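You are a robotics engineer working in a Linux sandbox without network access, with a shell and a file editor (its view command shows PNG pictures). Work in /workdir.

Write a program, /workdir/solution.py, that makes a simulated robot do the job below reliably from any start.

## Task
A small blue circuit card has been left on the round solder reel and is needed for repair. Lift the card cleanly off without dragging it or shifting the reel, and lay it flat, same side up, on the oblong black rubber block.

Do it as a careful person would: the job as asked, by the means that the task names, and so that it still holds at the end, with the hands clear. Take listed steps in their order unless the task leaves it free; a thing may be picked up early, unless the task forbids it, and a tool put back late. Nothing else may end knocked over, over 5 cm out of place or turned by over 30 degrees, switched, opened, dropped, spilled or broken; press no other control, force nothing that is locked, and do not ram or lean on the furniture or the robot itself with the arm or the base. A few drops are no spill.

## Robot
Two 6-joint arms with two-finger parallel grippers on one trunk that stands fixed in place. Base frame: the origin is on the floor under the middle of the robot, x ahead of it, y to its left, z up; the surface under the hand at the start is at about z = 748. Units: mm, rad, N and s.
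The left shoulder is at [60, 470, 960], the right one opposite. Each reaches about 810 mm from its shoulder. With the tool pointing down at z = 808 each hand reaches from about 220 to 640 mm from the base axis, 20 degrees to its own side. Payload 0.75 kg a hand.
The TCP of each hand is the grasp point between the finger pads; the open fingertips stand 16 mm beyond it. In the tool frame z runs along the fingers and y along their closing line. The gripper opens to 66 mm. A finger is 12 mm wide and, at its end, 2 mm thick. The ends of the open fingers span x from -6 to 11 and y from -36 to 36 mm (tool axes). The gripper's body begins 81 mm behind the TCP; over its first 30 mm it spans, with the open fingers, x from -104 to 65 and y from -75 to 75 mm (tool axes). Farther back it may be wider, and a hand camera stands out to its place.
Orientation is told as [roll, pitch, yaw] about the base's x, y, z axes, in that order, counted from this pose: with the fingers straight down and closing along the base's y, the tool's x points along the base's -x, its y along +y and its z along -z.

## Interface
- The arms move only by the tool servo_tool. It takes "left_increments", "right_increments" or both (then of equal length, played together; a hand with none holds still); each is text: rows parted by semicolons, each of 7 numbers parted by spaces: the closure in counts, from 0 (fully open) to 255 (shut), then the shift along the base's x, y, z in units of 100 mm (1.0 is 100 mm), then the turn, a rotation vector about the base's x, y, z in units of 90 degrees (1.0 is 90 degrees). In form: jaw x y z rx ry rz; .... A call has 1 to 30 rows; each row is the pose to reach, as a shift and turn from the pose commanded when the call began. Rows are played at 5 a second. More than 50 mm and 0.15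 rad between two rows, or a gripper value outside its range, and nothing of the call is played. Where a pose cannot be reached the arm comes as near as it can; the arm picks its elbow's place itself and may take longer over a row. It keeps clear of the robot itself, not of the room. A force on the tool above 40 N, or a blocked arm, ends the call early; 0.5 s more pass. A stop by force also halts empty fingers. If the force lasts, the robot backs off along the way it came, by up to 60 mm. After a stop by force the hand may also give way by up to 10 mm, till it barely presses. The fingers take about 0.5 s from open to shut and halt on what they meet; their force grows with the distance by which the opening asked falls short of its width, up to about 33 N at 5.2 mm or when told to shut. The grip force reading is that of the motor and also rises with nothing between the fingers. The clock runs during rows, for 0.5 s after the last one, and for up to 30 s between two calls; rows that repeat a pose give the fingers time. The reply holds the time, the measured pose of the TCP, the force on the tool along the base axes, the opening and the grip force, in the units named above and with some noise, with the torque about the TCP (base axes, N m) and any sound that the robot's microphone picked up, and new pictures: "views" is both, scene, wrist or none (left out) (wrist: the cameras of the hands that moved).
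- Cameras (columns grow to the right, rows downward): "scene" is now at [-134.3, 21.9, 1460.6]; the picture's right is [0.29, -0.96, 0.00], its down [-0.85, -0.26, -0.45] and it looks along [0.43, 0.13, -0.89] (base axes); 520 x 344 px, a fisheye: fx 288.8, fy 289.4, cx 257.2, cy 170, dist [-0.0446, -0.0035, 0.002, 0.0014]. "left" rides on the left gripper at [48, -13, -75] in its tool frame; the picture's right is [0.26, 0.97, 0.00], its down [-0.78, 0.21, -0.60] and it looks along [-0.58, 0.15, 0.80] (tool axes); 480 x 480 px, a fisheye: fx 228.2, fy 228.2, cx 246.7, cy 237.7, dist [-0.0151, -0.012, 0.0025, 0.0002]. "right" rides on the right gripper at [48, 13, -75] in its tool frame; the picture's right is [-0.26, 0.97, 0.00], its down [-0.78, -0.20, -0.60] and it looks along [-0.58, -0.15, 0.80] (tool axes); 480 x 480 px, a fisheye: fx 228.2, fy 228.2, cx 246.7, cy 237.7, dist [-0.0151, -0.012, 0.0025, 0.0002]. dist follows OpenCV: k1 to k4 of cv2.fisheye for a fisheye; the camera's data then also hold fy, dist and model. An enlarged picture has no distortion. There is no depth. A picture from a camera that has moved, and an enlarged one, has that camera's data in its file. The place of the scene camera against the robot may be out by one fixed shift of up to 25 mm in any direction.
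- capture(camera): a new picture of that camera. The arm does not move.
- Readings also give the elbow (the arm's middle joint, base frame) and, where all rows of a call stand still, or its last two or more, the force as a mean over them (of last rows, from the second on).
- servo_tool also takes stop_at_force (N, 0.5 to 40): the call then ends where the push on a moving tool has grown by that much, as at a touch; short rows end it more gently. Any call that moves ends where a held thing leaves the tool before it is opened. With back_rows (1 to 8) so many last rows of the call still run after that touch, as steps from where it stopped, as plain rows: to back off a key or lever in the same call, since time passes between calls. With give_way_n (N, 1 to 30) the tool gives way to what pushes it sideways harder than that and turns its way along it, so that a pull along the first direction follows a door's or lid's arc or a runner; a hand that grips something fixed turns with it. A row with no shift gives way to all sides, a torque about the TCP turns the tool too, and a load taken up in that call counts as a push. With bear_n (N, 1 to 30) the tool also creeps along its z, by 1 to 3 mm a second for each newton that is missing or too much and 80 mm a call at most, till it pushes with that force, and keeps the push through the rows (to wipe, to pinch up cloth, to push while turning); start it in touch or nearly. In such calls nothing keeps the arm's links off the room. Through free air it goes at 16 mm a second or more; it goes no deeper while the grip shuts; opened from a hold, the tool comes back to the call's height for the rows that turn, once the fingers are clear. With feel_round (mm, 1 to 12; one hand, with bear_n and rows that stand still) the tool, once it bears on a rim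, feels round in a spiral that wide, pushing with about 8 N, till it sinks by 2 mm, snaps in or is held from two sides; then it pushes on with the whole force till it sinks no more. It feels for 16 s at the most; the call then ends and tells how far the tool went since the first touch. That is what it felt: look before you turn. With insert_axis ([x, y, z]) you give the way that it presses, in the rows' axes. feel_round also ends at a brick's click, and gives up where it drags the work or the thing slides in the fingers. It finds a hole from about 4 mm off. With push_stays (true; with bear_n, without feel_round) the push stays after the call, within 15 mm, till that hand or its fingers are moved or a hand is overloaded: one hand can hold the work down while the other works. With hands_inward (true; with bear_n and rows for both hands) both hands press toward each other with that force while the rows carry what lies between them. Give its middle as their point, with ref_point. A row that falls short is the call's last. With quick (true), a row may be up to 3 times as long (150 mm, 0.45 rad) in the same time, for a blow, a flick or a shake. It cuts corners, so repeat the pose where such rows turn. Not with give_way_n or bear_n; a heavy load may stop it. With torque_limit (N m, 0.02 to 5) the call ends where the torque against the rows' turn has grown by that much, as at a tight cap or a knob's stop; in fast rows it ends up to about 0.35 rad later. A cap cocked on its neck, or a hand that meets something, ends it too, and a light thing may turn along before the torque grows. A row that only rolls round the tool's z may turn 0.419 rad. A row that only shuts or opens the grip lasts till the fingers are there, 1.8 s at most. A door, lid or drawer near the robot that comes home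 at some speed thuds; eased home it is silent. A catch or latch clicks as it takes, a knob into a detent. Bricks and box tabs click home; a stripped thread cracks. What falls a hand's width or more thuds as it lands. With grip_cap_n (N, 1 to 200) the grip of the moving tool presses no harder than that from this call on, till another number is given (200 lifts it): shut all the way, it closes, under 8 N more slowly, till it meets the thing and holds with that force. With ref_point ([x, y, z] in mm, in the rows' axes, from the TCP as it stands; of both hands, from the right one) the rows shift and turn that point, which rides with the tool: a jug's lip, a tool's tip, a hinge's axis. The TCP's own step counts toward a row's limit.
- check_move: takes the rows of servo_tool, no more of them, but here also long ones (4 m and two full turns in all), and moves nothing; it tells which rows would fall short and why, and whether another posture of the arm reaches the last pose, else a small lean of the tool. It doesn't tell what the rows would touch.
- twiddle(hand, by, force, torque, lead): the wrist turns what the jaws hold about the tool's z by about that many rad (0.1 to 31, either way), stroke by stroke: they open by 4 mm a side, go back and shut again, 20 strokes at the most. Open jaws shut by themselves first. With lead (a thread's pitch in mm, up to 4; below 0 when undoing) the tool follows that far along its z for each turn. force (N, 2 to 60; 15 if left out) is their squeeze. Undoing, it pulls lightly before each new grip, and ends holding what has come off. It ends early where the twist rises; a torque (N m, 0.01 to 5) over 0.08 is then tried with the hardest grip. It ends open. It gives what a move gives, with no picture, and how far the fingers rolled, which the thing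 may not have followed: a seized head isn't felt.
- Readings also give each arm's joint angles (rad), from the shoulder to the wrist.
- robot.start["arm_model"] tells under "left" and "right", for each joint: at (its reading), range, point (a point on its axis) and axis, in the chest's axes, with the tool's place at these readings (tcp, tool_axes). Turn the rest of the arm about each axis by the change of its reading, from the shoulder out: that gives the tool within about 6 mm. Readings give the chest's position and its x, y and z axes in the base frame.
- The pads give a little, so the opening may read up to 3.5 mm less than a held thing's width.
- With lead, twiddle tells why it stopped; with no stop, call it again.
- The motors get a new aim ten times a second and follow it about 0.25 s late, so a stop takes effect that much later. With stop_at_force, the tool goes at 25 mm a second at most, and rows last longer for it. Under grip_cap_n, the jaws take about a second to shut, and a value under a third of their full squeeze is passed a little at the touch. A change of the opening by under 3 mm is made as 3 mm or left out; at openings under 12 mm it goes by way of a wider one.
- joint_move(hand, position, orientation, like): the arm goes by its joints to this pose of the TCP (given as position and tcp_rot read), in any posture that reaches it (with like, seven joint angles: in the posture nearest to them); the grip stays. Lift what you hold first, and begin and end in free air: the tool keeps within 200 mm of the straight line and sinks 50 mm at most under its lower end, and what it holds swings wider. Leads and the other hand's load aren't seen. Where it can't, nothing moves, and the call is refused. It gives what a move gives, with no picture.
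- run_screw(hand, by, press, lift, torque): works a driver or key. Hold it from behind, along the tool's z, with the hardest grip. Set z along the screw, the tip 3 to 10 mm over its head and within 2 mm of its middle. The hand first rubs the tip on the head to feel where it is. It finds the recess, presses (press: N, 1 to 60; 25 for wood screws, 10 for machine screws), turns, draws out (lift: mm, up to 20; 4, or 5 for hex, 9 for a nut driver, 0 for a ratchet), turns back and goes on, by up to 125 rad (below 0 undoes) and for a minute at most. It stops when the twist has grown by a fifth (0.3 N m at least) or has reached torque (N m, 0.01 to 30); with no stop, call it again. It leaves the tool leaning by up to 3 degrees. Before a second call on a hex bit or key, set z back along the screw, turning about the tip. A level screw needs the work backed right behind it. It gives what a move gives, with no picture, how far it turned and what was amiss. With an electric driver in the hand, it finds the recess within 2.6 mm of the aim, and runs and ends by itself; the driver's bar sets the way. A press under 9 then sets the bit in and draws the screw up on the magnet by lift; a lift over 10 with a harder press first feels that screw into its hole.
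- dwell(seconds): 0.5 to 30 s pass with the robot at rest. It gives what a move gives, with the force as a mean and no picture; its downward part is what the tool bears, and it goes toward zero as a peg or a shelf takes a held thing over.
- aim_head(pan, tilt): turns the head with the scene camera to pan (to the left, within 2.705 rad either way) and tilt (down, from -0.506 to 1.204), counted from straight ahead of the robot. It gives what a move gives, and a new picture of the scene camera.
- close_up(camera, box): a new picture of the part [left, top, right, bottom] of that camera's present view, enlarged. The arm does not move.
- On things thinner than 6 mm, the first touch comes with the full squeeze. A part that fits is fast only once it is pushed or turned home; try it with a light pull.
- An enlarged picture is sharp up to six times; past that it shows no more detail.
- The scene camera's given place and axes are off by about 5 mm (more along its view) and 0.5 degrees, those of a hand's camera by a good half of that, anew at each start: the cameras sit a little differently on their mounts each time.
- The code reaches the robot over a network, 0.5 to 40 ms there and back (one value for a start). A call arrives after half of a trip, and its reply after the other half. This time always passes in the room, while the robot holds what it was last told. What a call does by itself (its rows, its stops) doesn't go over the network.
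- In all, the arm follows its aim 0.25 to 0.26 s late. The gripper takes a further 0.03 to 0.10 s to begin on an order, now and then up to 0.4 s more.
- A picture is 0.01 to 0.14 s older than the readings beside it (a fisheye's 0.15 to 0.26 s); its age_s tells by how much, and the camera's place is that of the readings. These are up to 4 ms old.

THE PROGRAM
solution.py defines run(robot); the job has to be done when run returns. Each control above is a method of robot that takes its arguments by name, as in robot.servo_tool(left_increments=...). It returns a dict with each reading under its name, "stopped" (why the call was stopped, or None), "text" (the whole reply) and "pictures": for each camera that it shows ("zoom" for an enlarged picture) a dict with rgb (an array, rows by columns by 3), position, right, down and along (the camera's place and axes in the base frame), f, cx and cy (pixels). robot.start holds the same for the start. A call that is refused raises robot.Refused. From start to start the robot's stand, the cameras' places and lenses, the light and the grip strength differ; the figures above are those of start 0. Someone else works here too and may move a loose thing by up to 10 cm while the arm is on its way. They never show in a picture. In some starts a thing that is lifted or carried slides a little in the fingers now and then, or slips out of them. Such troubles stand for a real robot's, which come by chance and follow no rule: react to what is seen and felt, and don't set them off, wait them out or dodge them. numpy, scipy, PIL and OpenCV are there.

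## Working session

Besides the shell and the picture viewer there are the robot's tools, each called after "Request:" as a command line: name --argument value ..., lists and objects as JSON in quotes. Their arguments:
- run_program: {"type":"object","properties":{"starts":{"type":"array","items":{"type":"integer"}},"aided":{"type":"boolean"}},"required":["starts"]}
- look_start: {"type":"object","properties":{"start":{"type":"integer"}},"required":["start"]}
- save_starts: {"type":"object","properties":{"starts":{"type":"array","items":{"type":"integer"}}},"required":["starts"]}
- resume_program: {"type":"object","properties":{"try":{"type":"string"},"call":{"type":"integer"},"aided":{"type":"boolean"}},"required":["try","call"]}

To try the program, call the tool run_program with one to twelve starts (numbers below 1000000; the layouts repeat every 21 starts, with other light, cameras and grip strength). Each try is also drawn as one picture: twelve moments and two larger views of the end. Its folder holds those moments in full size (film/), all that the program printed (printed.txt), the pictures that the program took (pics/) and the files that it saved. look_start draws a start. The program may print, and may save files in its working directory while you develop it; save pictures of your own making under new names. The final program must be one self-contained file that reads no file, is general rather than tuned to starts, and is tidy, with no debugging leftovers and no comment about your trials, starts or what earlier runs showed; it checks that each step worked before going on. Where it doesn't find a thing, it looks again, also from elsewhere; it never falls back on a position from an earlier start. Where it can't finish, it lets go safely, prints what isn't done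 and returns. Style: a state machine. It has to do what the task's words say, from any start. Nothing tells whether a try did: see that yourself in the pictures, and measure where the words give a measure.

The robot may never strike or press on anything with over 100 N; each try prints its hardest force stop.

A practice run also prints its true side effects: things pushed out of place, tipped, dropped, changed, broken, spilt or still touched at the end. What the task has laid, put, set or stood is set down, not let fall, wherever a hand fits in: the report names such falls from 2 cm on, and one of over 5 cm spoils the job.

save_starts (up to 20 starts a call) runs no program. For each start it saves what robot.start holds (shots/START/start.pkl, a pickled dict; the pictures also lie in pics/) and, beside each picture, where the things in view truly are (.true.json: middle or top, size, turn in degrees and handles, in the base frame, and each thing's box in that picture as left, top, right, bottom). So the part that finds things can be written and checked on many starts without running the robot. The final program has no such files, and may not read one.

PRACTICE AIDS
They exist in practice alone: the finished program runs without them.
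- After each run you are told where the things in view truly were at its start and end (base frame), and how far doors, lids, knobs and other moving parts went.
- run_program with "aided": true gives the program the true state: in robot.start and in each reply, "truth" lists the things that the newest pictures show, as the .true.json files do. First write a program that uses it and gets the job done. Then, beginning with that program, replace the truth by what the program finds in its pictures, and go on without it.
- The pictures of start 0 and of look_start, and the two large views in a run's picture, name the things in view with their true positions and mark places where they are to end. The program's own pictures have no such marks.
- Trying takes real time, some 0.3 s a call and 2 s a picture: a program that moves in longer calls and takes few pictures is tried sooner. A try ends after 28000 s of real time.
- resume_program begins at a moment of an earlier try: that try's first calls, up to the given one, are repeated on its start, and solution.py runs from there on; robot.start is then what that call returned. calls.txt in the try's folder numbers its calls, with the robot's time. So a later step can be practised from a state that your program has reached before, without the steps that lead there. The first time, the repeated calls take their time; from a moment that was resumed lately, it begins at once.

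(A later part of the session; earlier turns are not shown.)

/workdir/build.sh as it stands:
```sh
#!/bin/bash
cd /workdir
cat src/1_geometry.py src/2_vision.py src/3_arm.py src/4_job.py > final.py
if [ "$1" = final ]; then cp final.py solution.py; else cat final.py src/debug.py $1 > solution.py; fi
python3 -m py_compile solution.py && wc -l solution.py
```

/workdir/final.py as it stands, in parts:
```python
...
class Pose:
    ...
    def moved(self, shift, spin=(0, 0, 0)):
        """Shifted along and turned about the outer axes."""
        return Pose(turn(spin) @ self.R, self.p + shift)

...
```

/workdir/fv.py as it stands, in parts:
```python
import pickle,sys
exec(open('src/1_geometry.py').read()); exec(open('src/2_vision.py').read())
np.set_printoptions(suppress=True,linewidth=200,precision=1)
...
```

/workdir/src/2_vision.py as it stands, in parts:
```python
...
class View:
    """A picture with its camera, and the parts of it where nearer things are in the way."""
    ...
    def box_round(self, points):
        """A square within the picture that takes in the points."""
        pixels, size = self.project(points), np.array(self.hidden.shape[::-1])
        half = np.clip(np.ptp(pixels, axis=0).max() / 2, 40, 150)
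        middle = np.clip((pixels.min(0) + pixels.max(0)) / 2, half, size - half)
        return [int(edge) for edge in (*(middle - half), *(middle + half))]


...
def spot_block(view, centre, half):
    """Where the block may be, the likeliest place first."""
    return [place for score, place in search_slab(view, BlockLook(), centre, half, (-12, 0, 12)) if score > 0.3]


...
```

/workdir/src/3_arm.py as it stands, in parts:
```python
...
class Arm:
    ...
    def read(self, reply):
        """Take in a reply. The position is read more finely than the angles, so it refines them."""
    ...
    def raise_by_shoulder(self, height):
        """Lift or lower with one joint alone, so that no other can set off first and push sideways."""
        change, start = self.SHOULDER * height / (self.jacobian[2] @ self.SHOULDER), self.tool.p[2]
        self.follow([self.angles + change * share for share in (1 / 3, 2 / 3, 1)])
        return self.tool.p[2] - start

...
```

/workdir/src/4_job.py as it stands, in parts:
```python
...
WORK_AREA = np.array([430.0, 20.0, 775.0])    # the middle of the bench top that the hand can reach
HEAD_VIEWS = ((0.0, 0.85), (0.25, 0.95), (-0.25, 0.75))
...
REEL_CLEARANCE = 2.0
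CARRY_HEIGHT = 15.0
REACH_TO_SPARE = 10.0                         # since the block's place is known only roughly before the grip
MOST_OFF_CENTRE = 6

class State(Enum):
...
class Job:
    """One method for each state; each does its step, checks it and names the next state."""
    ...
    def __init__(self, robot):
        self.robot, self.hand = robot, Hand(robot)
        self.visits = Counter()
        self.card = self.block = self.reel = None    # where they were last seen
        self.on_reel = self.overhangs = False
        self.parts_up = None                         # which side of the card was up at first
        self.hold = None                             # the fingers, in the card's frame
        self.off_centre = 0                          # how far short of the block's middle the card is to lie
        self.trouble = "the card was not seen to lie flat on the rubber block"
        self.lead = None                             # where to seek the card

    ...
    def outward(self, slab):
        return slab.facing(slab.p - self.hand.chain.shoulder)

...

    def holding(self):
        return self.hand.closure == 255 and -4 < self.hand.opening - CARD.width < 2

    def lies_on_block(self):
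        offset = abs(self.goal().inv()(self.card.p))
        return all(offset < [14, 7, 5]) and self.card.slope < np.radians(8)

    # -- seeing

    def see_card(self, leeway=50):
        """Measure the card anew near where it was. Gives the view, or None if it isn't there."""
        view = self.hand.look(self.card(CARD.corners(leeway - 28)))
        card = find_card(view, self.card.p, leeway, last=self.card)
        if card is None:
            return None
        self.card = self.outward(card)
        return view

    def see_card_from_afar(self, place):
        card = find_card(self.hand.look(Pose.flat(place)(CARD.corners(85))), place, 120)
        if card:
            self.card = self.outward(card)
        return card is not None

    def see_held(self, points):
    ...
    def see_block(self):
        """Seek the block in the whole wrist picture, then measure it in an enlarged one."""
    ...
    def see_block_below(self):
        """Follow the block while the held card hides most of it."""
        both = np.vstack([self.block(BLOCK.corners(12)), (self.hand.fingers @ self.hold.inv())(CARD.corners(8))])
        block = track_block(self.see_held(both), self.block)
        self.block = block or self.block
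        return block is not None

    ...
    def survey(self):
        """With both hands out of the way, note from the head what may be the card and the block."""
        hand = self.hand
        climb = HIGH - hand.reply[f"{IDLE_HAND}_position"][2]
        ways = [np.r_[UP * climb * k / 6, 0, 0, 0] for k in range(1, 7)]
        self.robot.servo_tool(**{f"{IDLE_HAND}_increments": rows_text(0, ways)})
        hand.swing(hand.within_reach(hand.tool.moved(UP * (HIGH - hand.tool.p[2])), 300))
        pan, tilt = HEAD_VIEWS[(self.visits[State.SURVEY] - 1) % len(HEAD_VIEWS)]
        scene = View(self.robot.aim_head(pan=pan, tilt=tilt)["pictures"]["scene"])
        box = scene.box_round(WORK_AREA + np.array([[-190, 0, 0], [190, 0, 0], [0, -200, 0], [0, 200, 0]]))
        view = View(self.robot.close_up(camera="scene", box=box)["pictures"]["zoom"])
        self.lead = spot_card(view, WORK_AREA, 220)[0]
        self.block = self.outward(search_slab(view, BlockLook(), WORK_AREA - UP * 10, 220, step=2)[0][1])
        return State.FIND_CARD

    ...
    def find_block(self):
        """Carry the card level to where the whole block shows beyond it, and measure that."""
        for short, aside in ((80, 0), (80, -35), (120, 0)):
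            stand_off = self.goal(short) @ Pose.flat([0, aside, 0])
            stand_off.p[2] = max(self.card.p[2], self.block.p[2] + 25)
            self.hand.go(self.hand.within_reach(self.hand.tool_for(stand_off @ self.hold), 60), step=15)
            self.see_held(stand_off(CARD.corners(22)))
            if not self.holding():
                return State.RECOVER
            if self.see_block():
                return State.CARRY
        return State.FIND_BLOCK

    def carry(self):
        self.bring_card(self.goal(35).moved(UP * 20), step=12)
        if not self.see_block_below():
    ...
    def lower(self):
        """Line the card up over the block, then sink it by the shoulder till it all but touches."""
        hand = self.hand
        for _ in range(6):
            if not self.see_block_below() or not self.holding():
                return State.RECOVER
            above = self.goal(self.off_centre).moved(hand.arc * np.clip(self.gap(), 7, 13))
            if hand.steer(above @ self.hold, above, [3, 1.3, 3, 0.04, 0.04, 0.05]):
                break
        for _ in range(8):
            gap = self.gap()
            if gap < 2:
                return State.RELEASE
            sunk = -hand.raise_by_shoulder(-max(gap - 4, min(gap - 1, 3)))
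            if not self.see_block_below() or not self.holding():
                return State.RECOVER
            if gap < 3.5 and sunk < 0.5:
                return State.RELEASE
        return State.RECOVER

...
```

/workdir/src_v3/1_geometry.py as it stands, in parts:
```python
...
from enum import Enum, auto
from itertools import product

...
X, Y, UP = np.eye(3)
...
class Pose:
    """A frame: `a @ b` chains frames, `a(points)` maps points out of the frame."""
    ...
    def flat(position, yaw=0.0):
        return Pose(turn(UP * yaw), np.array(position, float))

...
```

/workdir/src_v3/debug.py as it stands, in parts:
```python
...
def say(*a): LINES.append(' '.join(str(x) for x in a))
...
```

```bash
cd /workdir && cat src/2_vision.py
```

```text
# -------------------------------------------------------------------------------------- vision

CLEAR_FIT, FAIR_FIT = 0.72, 0.58    # merits of a fit that is beyond doubt, and of one that will do


class View:
    """A picture with its camera, and the parts of it where nearer things are in the way."""

    def __init__(self, picture):
        self.rgb = picture["rgb"].astype(np.float32)
        self.pose = Pose.from_axes([picture[axis] for axis in ("right", "down", "along")], picture["position"])
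        self.focal = np.array([picture["f"], picture.get("fy", picture["f"])])
        self.centre = np.array([picture["cx"], picture["cy"]])
        self.fisheye = picture["dist"] if picture.get("model") == "fisheye" else None
        self.hidden = np.zeros(self.rgb.shape[:2], np.uint8)

    def project(self, points):
        local = self.pose.inv()(points)
        if self.fisheye is None:
            return self.centre + self.focal * local[..., :2] / np.maximum(local[..., 2:], 1e-3)
        radius = np.hypot(local[..., 0], local[..., 1])
        angle = np.arctan2(radius, local[..., 2])
        bent = angle * (1 + sum(k * angle ** (2 * i + 2) for i, k in enumerate(self.fisheye)))
        return self.centre + self.focal * local[..., :2] * (bent / np.maximum(radius, 1e-9))[..., None]

    def sample(self, pixels):
        """The colours at a 2-d array of pixels, and which of them are in plain view."""
        pixels = np.clip(pixels, -1e4, 1e4).astype(np.float32)
        rgb = cv2.remap(self.rgb, pixels, None, cv2.INTER_LINEAR, borderMode=cv2.BORDER_REPLICATE)
        return rgb, cv2.remap(self.hidden, pixels, None, cv2.INTER_NEAREST, borderValue=1) == 0

    def plan(self, frame, half_x, half_y, step):
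        """A view from straight above of the frame's xy plane."""
        x, y = np.meshgrid(*(np.linspace(-half, half, 2 * int(half / step) + 1) for half in (half_x, half_y)))
        return self.sample(self.project(frame(np.stack([x, y, 0 * x], -1))))

    def hide(self, points):
        pixels = np.clip(self.project(points), -3000, 3000).astype(np.int32)
        cv2.fillConvexPoly(self.hidden, cv2.convexHull(pixels), 1)

    def box_round(self, points):
        """A square within the picture that takes in the points."""
        pixels, size = self.project(points), np.array(self.hidden.shape[::-1])
        half = np.clip(np.ptp(pixels, axis=0).max() / 2, 40, 150)
        middle = np.clip((pixels.min(0) + pixels.max(0)) / 2, half, size - half)
        return [int(edge) for edge in (*(middle - half), *(middle + half))]


def blueness(rgb):
    return (rgb[..., 2] - rgb[..., :2].max(-1)) / (rgb.max(-1) + 15)


def greenness(rgb):
    return (rgb[..., 1] - rgb[..., ::2].max(-1)) / (rgb.max(-1) + 15)


def greyness(rgb):
    return (rgb.min(-1) - rgb.max(-1)) / (rgb.max(-1) + 15)


def darkness(rgb):
    return -0.5 * np.log(rgb.max(-1) + 15)


def fine_detail(rgb):
    light = np.log(rgb.mean(-1) + 20)
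    return np.clip(abs(light - cv2.medianBlur(light, 5)) / 0.08, 0, 1)


def find_edges(view, points, outward, along, reach, feature):
    """Search across an outline, `reach` mm either way, for where the feature drops.

    Gives the edges' pixels, their normals (mm per pixel), and which were found and were in view.
    """
    pixels = view.project(points)
    tangent = view.project(points + along) - pixels
    scale = np.median(np.linalg.norm(tangent, axis=1))
    tangent = unit(tangent)
    normal = np.stack([-tangent[:, 1], tangent[:, 0]], 1)
    normal *= np.sign(((view.project(points + outward) - pixels) * normal).sum(1))[:, None]

    def strips(offsets):
        grid = pixels[:, None] + offsets[..., None] * normal[:, None]
        samples = [view.sample(grid + tangent[:, None] * aside * scale) for aside in (-0.33, 0, 0.33)]
        return np.mean([rgb for rgb, _ in samples], 0), samples[1][1]

    step = 0.5
    blur = round(max(2.0, 0.55 * scale) / step)
    span = int(np.ceil(max(reach * scale, 1.5) / step))
    rgb, seen = strips(np.arange(-span - 2 * blur, span + 2 * blur + 1)[None] * step)
    value = feature(cv2.blur(rgb, (blur | 1, 1)))
    tried = np.arange(-span, span + 1)
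    inner, outer = tried + span + blur, tried + span + 3 * blur
    drop = (value[:, inner] - value[:, outer]) * (seen[:, inner] & seen[:, outer])
    best = np.argmax(drop * (1 - 0.3 * (tried / span) ** 2), 1)
    offset = tried[best] * step
    for _ in range(2):
        rgb, _ = strips(offset[:, None] + np.arange(-blur, blur + 1) * step)
        beyond = rgb[:, -2:].mean(1, keepdims=True)
        contrast = rgb[:, :2].mean(1, keepdims=True) - beyond
        inside = np.clip(((rgb - beyond) * contrast).sum(2) / ((contrast ** 2).sum(2) + 1), 0, 1)
        offset = offset + (inside.sum(1) - blur - 0.5) * step
    in_view = seen[:, inner[span]] & seen[:, outer[span]]
    found = in_view & (drop[np.arange(len(points)), best] > 0.06)
    return pixels + offset[:, None] * normal, normal / scale, found, in_view


@dataclass
class Fit:
    """A fitted pose with, for each side, the edge points in view and those that bear it out."""
    pose: Pose
    in_view: np.ndarray
    agreeing: np.ndarray

    @property
    def share(self):
        return self.agreeing.sum() / max(self.in_view.sum(), 1)

    @property
    def merit(self):
        """The share of points that agree, less something for slope: things mostly lie level."""
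        return self.share - 0.4 * self.pose.slope

    def holds(self, share, sides):
        """Whether so many sides are each borne out by that share of their points."""
        return np.sum((self.agreeing >= 5) & (self.agreeing >= share * self.in_view)) >= sides


def fit_outline(view, outline, guess, feature, leeway, reaches=(3, 3, 1.5, 0.8, 0.6)):
    """Fit an outline to the picture's edges. `leeway` says how far the guess may be off."""
    pose, stiffness = guess, 1 / np.square(leeway)
    probes = np.diag([0.01] * 3 + [1e-4] * 3)
    for reach in reaches:
        sides = outline(pose.inv()(view.pose.p))
        points, outward, along = (np.concatenate([np.broadcast_to(side[i], side[0].shape) for side in sides])
                                  for i in range(3))
        edges, normals, found, in_view = find_edges(view, pose(points), outward @ pose.R.T, along @ pose.R.T,
                                                    reach, feature)

        def miss(trial):
            return ((view.project(trial(points)) - edges) * normals).sum(1)

        for _ in range(6):
            error = miss(pose)
            slopes = np.stack([(miss(pose.moved(d[:3], d[3:])) - error) / d.sum() for d in probes], 1)
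            weight = found / (1 + (error / max(0.12, reach / 5)) ** 2) / 0.3 ** 2
            change = -np.linalg.solve(slopes.T @ (slopes * weight[:, None]) + np.diag(stiffness),
                                      slopes.T @ (weight * error) + stiffness * guess.way_to(pose))
            pose = pose.moved(change[:3], change[3:])
    side_of = np.repeat(np.arange(len(sides)), [len(side[0]) for side in sides])
    return Fit(pose, np.bincount(side_of, in_view), np.bincount(side_of, found & (abs(miss(pose)) < 0.35)))


def rim_step(rims, cap):
    """How much the first channel drops across each side, from -1 to 1, for the mean and worst side."""
    steps = [np.clip(inner[..., 0] / (inner[..., -1] + 0.05) - outer[..., 0] / (outer[..., -1] + 0.05), -cap, cap)
             * np.minimum(inner[..., -1], outer[..., -1]) / cap for inner, outer in rims]
    return np.mean(steps, 0), np.min(steps, 0)


class CardLook:
    """Blue and full of small parts. From afar, the reel's green label beside it tells it too."""
    slab = CARD

    def __init__(self, label_weight=0.0):
        self.label_weight = label_weight

    @staticmethod
    def channels(rgb):
        return [np.clip(blueness(rgb), -0.4, 0.15), np.clip((blueness(rgb) - 0.02) / 0.2, 0, 1),
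                np.clip((greenness(rgb) - 0.15) / 0.15, 0, 1), fine_detail(rgb)]

    def score(self, inside, rims):
        mean, worst = rim_step(rims, 0.4)
        around = np.max([outer for _, outer in rims], 0)
        blue = np.minimum(inside[..., 1] / 0.45, 1) - around[..., 1]
        label = np.minimum(around[..., 2] / 0.4, 1) - 3 * inside[..., 2]
        detail = np.minimum(inside[..., 3] / 0.4, 1)
        return 0.7 * mean + 0.3 * worst + 0.6 * blue + 0.4 * (detail - 1) + self.label_weight * label


class BlockLook:
    """Plain, not bright and with little colour, on a coloured ground."""
    slab = BLOCK

    @staticmethod
    def channels(rgb):
        unlike = (np.clip((rgb.max(-1) - 170) / 50, 0, 1) + np.clip((-greyness(rgb) - 0.22) / 0.15, 0, 1)
                  + 0.5 * fine_detail(rgb))
        return [np.clip(greyness(rgb), -0.45, -0.15), unlike]

    @staticmethod
    def score(inside, rims):
        mean, worst = rim_step(rims, 0.25)
        return 0.6 * mean + 0.4 * worst - inside[..., 1] / (inside[..., -1] + 0.05)


def box_mean(image, width, height, dx=0.0, dy=0.0):
    mean = cv2.blur(image, (int(width) | 1, int(height) | 1), borderType=cv2.BORDER_CONSTANT)
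    return cv2.warpAffine(mean, np.float32([[1, 0, -dx], [0, 1, -dy]]), image.shape[1::-1])


def search_slab(view, look, centre, half, heights=(0,), step=1.5, count=3):
    """The likeliest flat places of a slab within `half` of the centre, as (score, pose), best first."""
    eye, cells = view.pose.p, int(half / step)
    size, length, width = 2 * cells + 1, look.slab.length / step, look.slab.width / step
    band = max(1, round(3 / step))
    gap = band / 2 + 0.7
    found = []
    for height in heights:
        middle = centre + (centre - eye) * height / (centre[2] - eye[2])
        rgb, seen = (cv2.resize(layer.astype(np.float32), (size, size), interpolation=cv2.INTER_AREA)
                     for layer in view.plan(Pose.flat(middle), (cells + 0.5) * step, (cells + 0.5) * step, step / 2))
        layers = np.dstack([channel * seen for channel in look.channels(rgb)] + [seen]).astype(np.float32)
        for degrees in range(0, 180, 6):
            turned = cv2.warpAffine(layers, cv2.getRotationMatrix2D((cells, cells), degrees, 1), (size, size))
            rims = [[box_mean(turned, band, width - 3, dx=sign * (length / 2 + g)) for g in (-gap, gap)]
                    for sign in (1, -1)]
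            rims += [[box_mean(turned, length - 3, band, dy=sign * (width / 2 + g)) for g in (-gap, gap)]
                     for sign in (1, -1)]
            score = look.score(box_mean(turned, length - 2, width - 2), rims).astype(np.float32)
            for _ in range(2):
                _, best, _, (x, y) = cv2.minMaxLoc(score)
                offset = Pose.flat([(x - cells) * step, (y - cells) * step, 0])
                found.append((best, Pose.flat(middle, np.radians(degrees)) @ offset))
                cv2.circle(score, (x, y), int(length / 2), -9, -1)
    distinct = []
    for score, pose in sorted(found, key=lambda entry: -entry[0]):
        if all(np.linalg.norm(np.cross(unit(other.p - eye), pose.p - eye)) > look.slab.width / 2
               for _, other in distinct):
            distinct.append((score, pose))
    return distinct[:count]


def fit_card(view, guess):
    """The fit of the card near the guess. It is tried at the guess's slope first, lest a wrong edge tip it."""
    def fit(start, tipping, reaches):
        return fit_outline(view, CARD.outline, start, lambda rgb: np.maximum(blueness(rgb), -0.15),
                           [5, 5, 15, tipping, tipping, 0.1], reaches)

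    steady = fit(fit(guess, 0.002, (3, 3, 1.5)).pose, 0.08, (1.2, 0.8, 0.6))
    if steady.merit > CLEAR_FIT:
        return steady
    return max(steady, fit(guess, 0.08, (3, 3, 1.5, 0.8, 0.6)), key=lambda each: each.merit)


def is_card(view, fit):
    """Whether the fit is borne out and blue inside."""
    rgb, seen = view.plan(fit.pose, CARD.length / 2 - 1, CARD.width / 2 - 1, 0.5)
    return fit.holds(0.45, 3) and fit.merit > FAIR_FIT and np.sum(seen & (blueness(rgb) > 0.08)) > 0.1 * seen.sum()


def shows_parts(view, card):
    """Whether the side with the parts is up; the other is plain."""
    rgb, seen = view.plan(card, CARD.length / 2 - 1.5, CARD.width / 2 - 1.5, 0.5)
    fine, coarse = (cv2.GaussianBlur(np.log(rgb.mean(-1) + 20), (0, 0), sigma) for sigma in (1, 3.2))
    return np.sum(seen & (abs(fine - coarse) > 0.05)) > 0.22 * seen.sum()


def fit_block(view, guess):
    """The pose of the level block near the guess, or None."""
    fit = fit_outline(view, BLOCK.outline, Pose.flat(guess.p, guess.yaw), greyness, [5, 5, 15, 0.002, 0.002, 0.1])
    return fit.pose if fit.holds(0.6, 3) and fit.share > 0.6 else None


def track_block(view, last):
    """The pose of a block that is mostly hidden, within a few mm of where it last was, or None."""
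    fits = [fit_outline(view, BLOCK.outline, Pose.flat(last([dx, dy, 0]), last.yaw), greyness,
                        [5, 5, 2, 0.002, 0.002, 0.03], reaches=(2.5, 1.5, 0.8, 0.6))
            for dx, dy in ((0, 0), (0, 4), (0, -4), (4, 0), (-4, 0))]
    fit = max(fits, key=lambda each: 2 * each.agreeing.sum() - each.in_view.sum())
    if not fit.holds(0.5, 2) or fit.share < 0.6:
        return None
    if fit.agreeing[:2].min() >= 5:
        return fit.pose
    sight = fit.pose.p - view.pose.p    # with an end hidden, its size tells little of its height
    return fit.pose.moved(sight * (last.p[2] - fit.pose.p[2]) / sight[2])


def find_card(view, centre, half, last=None):
    """The card's pose, or None. Unless it shows clearly near its last pose, it is sought round the centre."""
    fits = [fit_card(view, last)] if last else []
    if not last or fits[0].merit < CLEAR_FIT:
        places = search_slab(view, CardLook(0.3), centre, half, (-24, -12, 0, 12, 24))
        fits += [fit_card(view, place) for score, place in places if score > 0.4]
    best = max((fit for fit in fits if is_card(view, fit)), key=lambda fit: fit.merit, default=None)
    return best and best.pose


def spot_card(view, centre, half):
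    """Where the card may be in a wide view, the likeliest place first."""
    places = search_slab(view, CardLook(0.5), centre, half, step=2, count=8)
    return [place.p for _, place in sorted(places, key=lambda entry: -entry[0] - fit_card(view, entry[1]).merit)]


def spot_block(view, centre, half):
    """Where the block may be, the likeliest place first."""
    return [place for score, place in search_slab(view, BlockLook(), centre, half, (-12, 0, 12)) if score > 0.3]


def find_block(view, centre, half):
    return next(filter(None, (fit_block(view, place) for place in spot_block(view, centre, half))), None)


def find_reel(view, card):
    """The middle of the reel's top in the card's frame, from the part of its label that shows, or None."""
    view.hide(card(CARD.corners(0.5)))
    top = card @ Pose.flat(-UP * CARD.thickness)
    (points, outward, _), = label_outline(None)
    steps = np.arange(-30, 31.0)
    middles = np.array([[x, y, 0] for x, y in product(steps, steps)])
    (inner, inner_seen), (outer, outer_seen) = (
        view.sample(view.project(top(middles[:, None] + points[::2] + d * outward[::2]))) for d in (-1, 1))
    drop = np.clip(greenness(inner), 0, 0.3) - np.clip(greenness(outer), 0, 0.3)
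    guess = top @ Pose.flat(middles[np.argmax((drop * (inner_seen & outer_seen)).sum(1))])
    fit = fit_outline(view, label_outline, guess, lambda rgb: np.maximum(greenness(rgb), 0),
                      [3, 3, 0.01, 1e-4, 1e-4, 1e-4], reaches=(1.2, 0.8))
    middle = card.inv()(fit.pose.p)
    return middle if fit.agreeing[0] >= 25 and np.linalg.norm(middle) < REEL_RADIUS else None


def find_fingers(view, guess):
    """The true pose of the wide open fingers, or None if they don't stand out from the ground."""
    points, outward = (np.concatenate([np.broadcast_to(side[i], side[0].shape) for side in finger_outline(None)])[::3]
                       for i in range(2))
    shifts = np.array(list(product(np.arange(-10, 10.1, 0.8), repeat=3)))
    inner, outer = (darkness(view.sample(view.project(guess(shifts[:, None] + points + d * outward)))[0])
                    for d in (-0.9, 0.9))
    best = guess @ Pose.flat(shifts[np.argmax(np.clip(inner - outer, -0.3, 0.3).mean(1))])
    fit = fit_outline(view, finger_outline, best, darkness, [5, 5, 5, 0.004, 0.004, 0.004], reaches=(1.2, 0.8, 0.6))
    return fit.pose if fit.holds(0.7, 5) else None
```

```bash
cd /workdir && cp -r src src_v4 && python3 - <<'EOF'
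p='src/4_job.py'
s=open(p).read()

s=s.replace('''            if gap < 2:
                return State.RELEASE
            sunk = -hand.raise_by_shoulder(-max(gap - 4, min(gap - 1, 3)))
            if not self.see_block_below() or not self.holding():
                return State.RECOVER
            if gap < 3.5 and sunk < 0.5:
                return State.RELEASE
''','''            if gap < LAST_GAP + 1:
                return State.RELEASE
            sunk = -hand.raise_by_shoulder(-max(gap - LAST_GAP - 3, min(gap - LAST_GAP, 3)))
            if not self.see_block_below() or not self.holding():
                return State.RECOVER
            if gap < LAST_GAP + 2.5 and sunk < 0.5:
                return State.RELEASE
''')
s=s.replace('''CARRY_HEIGHT = 15.0
''','''CARRY_HEIGHT = 15.0
LAST_GAP = 2.0                                # as seen; the card is let go before it is pressed on the block
''')

s=s.replace('''    # -- seeing

''','''    # -- seeing

    def look_from_head(self):
        """An enlarged picture of the work area, with the head turned another way each time."""
        pan, tilt = next(self.head_views)
        scene = View(self.robot.aim_head(pan=pan, tilt=tilt)["pictures"]["scene"])
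        box = scene.box_round(WORK_AREA + np.array([[-190, 0, 0], [190, 0, 0], [0, -200, 0], [0, 200, 0]]))
        return View(self.robot.close_up(camera="scene", box=box)["pictures"]["zoom"])

''')
s=s.replace('''        pan, tilt = HEAD_VIEWS[(self.visits[State.SURVEY] - 1) % len(HEAD_VIEWS)]
        scene = View(self.robot.aim_head(pan=pan, tilt=tilt)["pictures"]["scene"])
        box = scene.box_round(WORK_AREA + np.array([[-190, 0, 0], [190, 0, 0], [0, -200, 0], [0, 200, 0]]))
        view = View(self.robot.close_up(camera="scene", box=box)["pictures"]["zoom"])
''','''        view = self.look_from_head()
''')
s=s.replace('''        self.visits = Counter()
''','''        self.visits, self.head_views = Counter(), cycle(HEAD_VIEWS)
''')
s=s.replace('''            if self.see_block():
                return State.CARRY
        return State.FIND_BLOCK
''','''            if self.see_block():
                return State.CARRY
        for place in spot_block(self.look_from_head(), WORK_AREA - UP * 10, 220)[:1]:
            self.block = self.outward(Pose.flat([*place.p[:2], self.block.p[2]], place.yaw))
        return State.FIND_BLOCK
''')
open(p,'w').write(s)
p='src/1_geometry.py'
s=open(p).read()
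s=s.replace('from itertools import product','from itertools import cycle, product')
open(p,'w').write(s)
EOF
cat src/debug.py; cat src/exp3.py; cat summ.py
```

```text
# ---- practice only
import pickle, time, traceback
np.set_printoptions(suppress=True, linewidth=200, precision=1, floatmode='fixed')
LOG, LINES, TRUTH = [], [], {}
def say(*a): LINES.append(' '.join(str(x) for x in a))
class Spy:
    def __init__(s, robot): s._r = robot; s.start = robot.start; s.Refused = robot.Refused; LOG.append(('start', {}, robot.start))
    def __getattr__(s, name):
        def call(**kw):
            r = getattr(s._r, name)(**kw); LOG.append((name, kw, r))
            for t in r.get('truth', []): TRUTH[t['name']] = t
            if r.get('stopped'): say('   STOPPED', name, r['stopped'])
            return r
        return call
def _wrap(cls, name, after):
    f = getattr(cls, name)
    def g(self, *a, **k):
        before = getattr(self, 'tool', None), getattr(self, 'angles', None)
        r = f(self, *a, **k); after(self, r, before, *a); return r
    setattr(cls, name, g)
def _truth():
    return ' '.join('%s %s y%s t%s' % (n[:4], TRUTH[n]['centre'], TRUTH[n]['yaw'], TRUTH[n]['tilt']) for n in ('blue spare phone board', 'solder reel', 'black hard rubber block') if n in TRUTH)
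_wrap(Arm, 'follow', lambda s, r, b, path: say('   %d t=%.1f want' % (len(LOG) - 1, s.reply['t']), b[0].way_to(s.chain.forward(path[-1])[0])[:3], 'got', b[0].way_to(s.tool)[:3], 'dq', np.round((path[-1] - b[1]) * 1e3).astype(int), 'err', np.round((path[-1] - s.angles) * 1e3).astype(int), 'sag', np.round(s.sag * 1e3).astype(int), 'op', s.opening))
_wrap(Arm, 'set_jaws', lambda s, r, b, o: say('   %d t=%.1f jaws %.0f moved' % (len(LOG) - 1, s.reply['t'], o), b[0].way_to(s.tool)[:3], 'dq', np.round((s.angles - b[1]) * 1e3).astype(int), 'op', s.opening, _truth()))
_wrap(Arm, 'swing', lambda s, r, b, o: say('   %d t=%.1f swing' % (len(LOG) - 1, s.reply['t']), s.tool.p, 'sag', np.round(s.sag * 1e3).astype(int)))
_wrap(Hand, 'level_by', lambda s, r, b, v, t: say('      level %.2f tilt' % np.degrees(t.slope), np.degrees(turn_of(s.tilt.R))))
_wrap(Hand, 'calibrate', lambda s, r, b: say('      calibrated', s.calibrated, (s.camera @ s.mount).p))
_nudge = Arm.nudge
def _n(s, w, g):
    say('      nudge', w[:3], np.degrees(w[3:]), 'shares', g @ w, _truth()); _nudge(s, w, g)
Arm.nudge = _n
_wrap(Job, 'see_block_below', lambda s, r, b: say('      both', r, 'card in block', s.block.inv()(s.card.p) - [0, 0, 1], 'true', Pose.flat(np.array(TRUTH['black hard rubber block']['centre']) + [0, 0, 5.5], np.radians(TRUTH['black hard rubber block']['yaw'] + 180)).inv()(TRUTH['blue spare phone board']['centre']) if TRUTH else '', 'block', s.block.p, 'B', s.hold([TIP_BACK, 0, TIP_Z]), 'slope %.1f' % np.degrees(s.card.slope)))
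def _state(name):
    f = getattr(Job, name)
    def g(s):
        say(name.upper()); r = f(s); h = s.hand
        d = lambda P: '-' if P is None else '%s y%.1f s%.1f' % (P.p, np.degrees(P.yaw), np.degrees(P.slope))
        say('  ->', r.name, 'card', d(s.card), 'block', d(s.block), 'q', np.round(h.angles, 2).tolist(), 'op', h.opening, h.reply['right_grasp_force'], '|', _truth())
        if s.card is not None and name in ('approach', 'grip', 'lift', 'lower'):
            g_ = s.card.inv() @ h.fingers
            say('     cornerB in card', g_([TIP_BACK, 0, TIP_Z]), 'lean %.1f' % np.degrees(np.arctan2(g_.R[0, 2], -g_.R[2, 2])), 'yaxis', np.degrees(g_.R[::2, 1]), 'card in block', s.block.inv()(s.card.p) if s.block else '')
        return r
    setattr(Job, name, g)
for _s in State:
    if _s is not State.DONE: _state(_s.name.lower())
def run(robot):
    try:
        Job(Spy(robot)).run()
    except Exception:
        say(traceback.format_exc()); print(traceback.format_exc()[-600:])
    finally:
        open('trace.txt', 'w').write('\n'.join(LINES) + '\n')
        pickle.dump(LOG, open('log.pkl', 'wb'))

def drive(job, state, until):
    job.visits = Counter({State.VERIFY: 3, State.SURVEY: job.visits[State.SURVEY]})
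    while state not in until:
        job.visits[state] += 1
        if job.visits[state] > 4 or state is State.VERIFY: return State.GIVE_UP
        try: state = getattr(job, state.name.lower())()
        except (Halted, job.robot.Refused) as reason:
            say('HALT', reason); state = State.RECOVER
    return state
def snap(): return {n: np.array(t['centre']) for n, t in TRUTH.items() if 'centre' in t}
def run(robot):
    CN = 'blue spare phone board'
    rng = np.random.default_rng(int(abs(robot.start['right_position'][0] * 1000 + robot.start['left_position'][1] * 10)))
    res = []
    try:
        job = Job(Spy(robot)); hand = job.hand
        st = drive(job, State.SURVEY, (State.CARRY, State.GIVE_UP))
        home = Pose.flat(job.reel + [-7, 8, 16], job.card.yaw - 0.2); goal = job.goal
        so = goal(80); so.p[2] = home.p[2]
        P = [home, so, goal(35).moved(UP * 20), goal().moved(UP * 13)]
        for k in range(5):
            u = rng.uniform(0.45, 2.4) if k < 4 else rng.uniform(0.05, 0.5); i = int(u); w = P[i].way_to(P[i + 1]) * (u - i); at = P[i].moved(w[:3], w[3:])
            hand.go(hand.within_reach(hand.tool_for(at.moved(UP * (home.p[2] - at.p[2])) @ job.hold), 60), 15)
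            hand.go(hand.within_reach(hand.tool_for(at @ job.hold), 60), 15)
            job.see_held(at(CARD.corners(22)))
            if not job.holding(): res.append('lost on the way'); break
            hand.set_jaws(40); hand.look(job.card(CARD.corners(50))); t = dict(TRUTH[CN]); before = snap(); n0 = len(LOG); t0 = hand.reply['t']
            say('DROP', k, 'u %.2f' % u, t)
            st = drive(job, State.RECOVER, (State.FIND_BLOCK, State.GIVE_UP))
            hand.look(); after = snap()
            res.append('drop %d u%.1f call %d at %s y%s t%s -> %s %ds moved %s' % (k, u, n0 - 1, (t['centre'] - before['solder reel'] * [1, 1, 0]), t['yaw'], t['tilt'], st.name, hand.reply['t'] - t0,
                {n[-12:]: round(float(np.linalg.norm(after[n] - before[n]))) for n in before if n != CN and np.linalg.norm(after[n] - before[n]) > 2.5}))
            if st is State.GIVE_UP: break
    except Exception:
        say(traceback.format_exc()); print(traceback.format_exc()[-600:])
    finally:
        open('res.txt', 'w').write('\n'.join(res) + '\n')
        open('trace.txt', 'w').write('\n'.join(LINES) + '\n')
        pickle.dump(LOG, open('log.pkl', 'wb'))
import pickle,glob,sys,re,numpy as np
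CN,BN,RN='blue spare phone board','black hard rubber block','solder reel'
for d in sorted(glob.glob('runs/%s_*'%sys.argv[1]),key=lambda d:int(d.split('start')[1])):
    L=pickle.load(open(d+'/log.pkl','rb')); T={}; first={}
    for n,k,r in L:
        for t in r.get('truth',[]): T[t['name']]=t; first.setdefault(t['name'],t)
    tr=open(d+'/trace.txt').read(); st=[l for l in tr.split('\n') if re.fullmatch('[A-Z_]+',l)]
    mv={n:round(float(np.linalg.norm(np.subtract(T[n]['centre'],first[n]['centre']))),1) for n in T if n!=CN and 'centre' in T[n]}
    s=' '.join(x[:2]+x[-1].lower() if x.startswith(('FI','RE')) else x[:2] for x in st)
    print(d[5:],s,'| off',(np.subtract(T[CN]['centre'],T[BN]['centre']).tolist(),T[CN]['tilt']) if T else '', {k[-10:]:v for k,v in mv.items() if v>1.5},'stops',tr.count('STOPPED'),'TRACE' if 'Traceback' in tr else '')
```

```bash
cd /workdir && cat > src/exp4.py <<'EOF'

_fb = Job.find_block
def _fb2(s):
    if not getattr(s, 'fooled', False):
        s.fooled = True
        rng = np.random.default_rng(int(abs(s.robot.start['right_position'][0] * 1000 + s.robot.start['left_position'][1] * 10)))
        a = rng.uniform(0, 2 * np.pi)
        s.block = s.outward(s.block.moved(np.array([np.cos(a), np.sin(a), 0]) * 100, UP * rng.uniform(-0.4, 0.4)))
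        say('FOOL', np.degrees(a), s.block.p)
        print('fooled', round(np.degrees(a)))
    return _fb(s)
Job.find_block = _fb2
EOF
./build.sh src/exp4.py
```

```text
1187 solution.py
```

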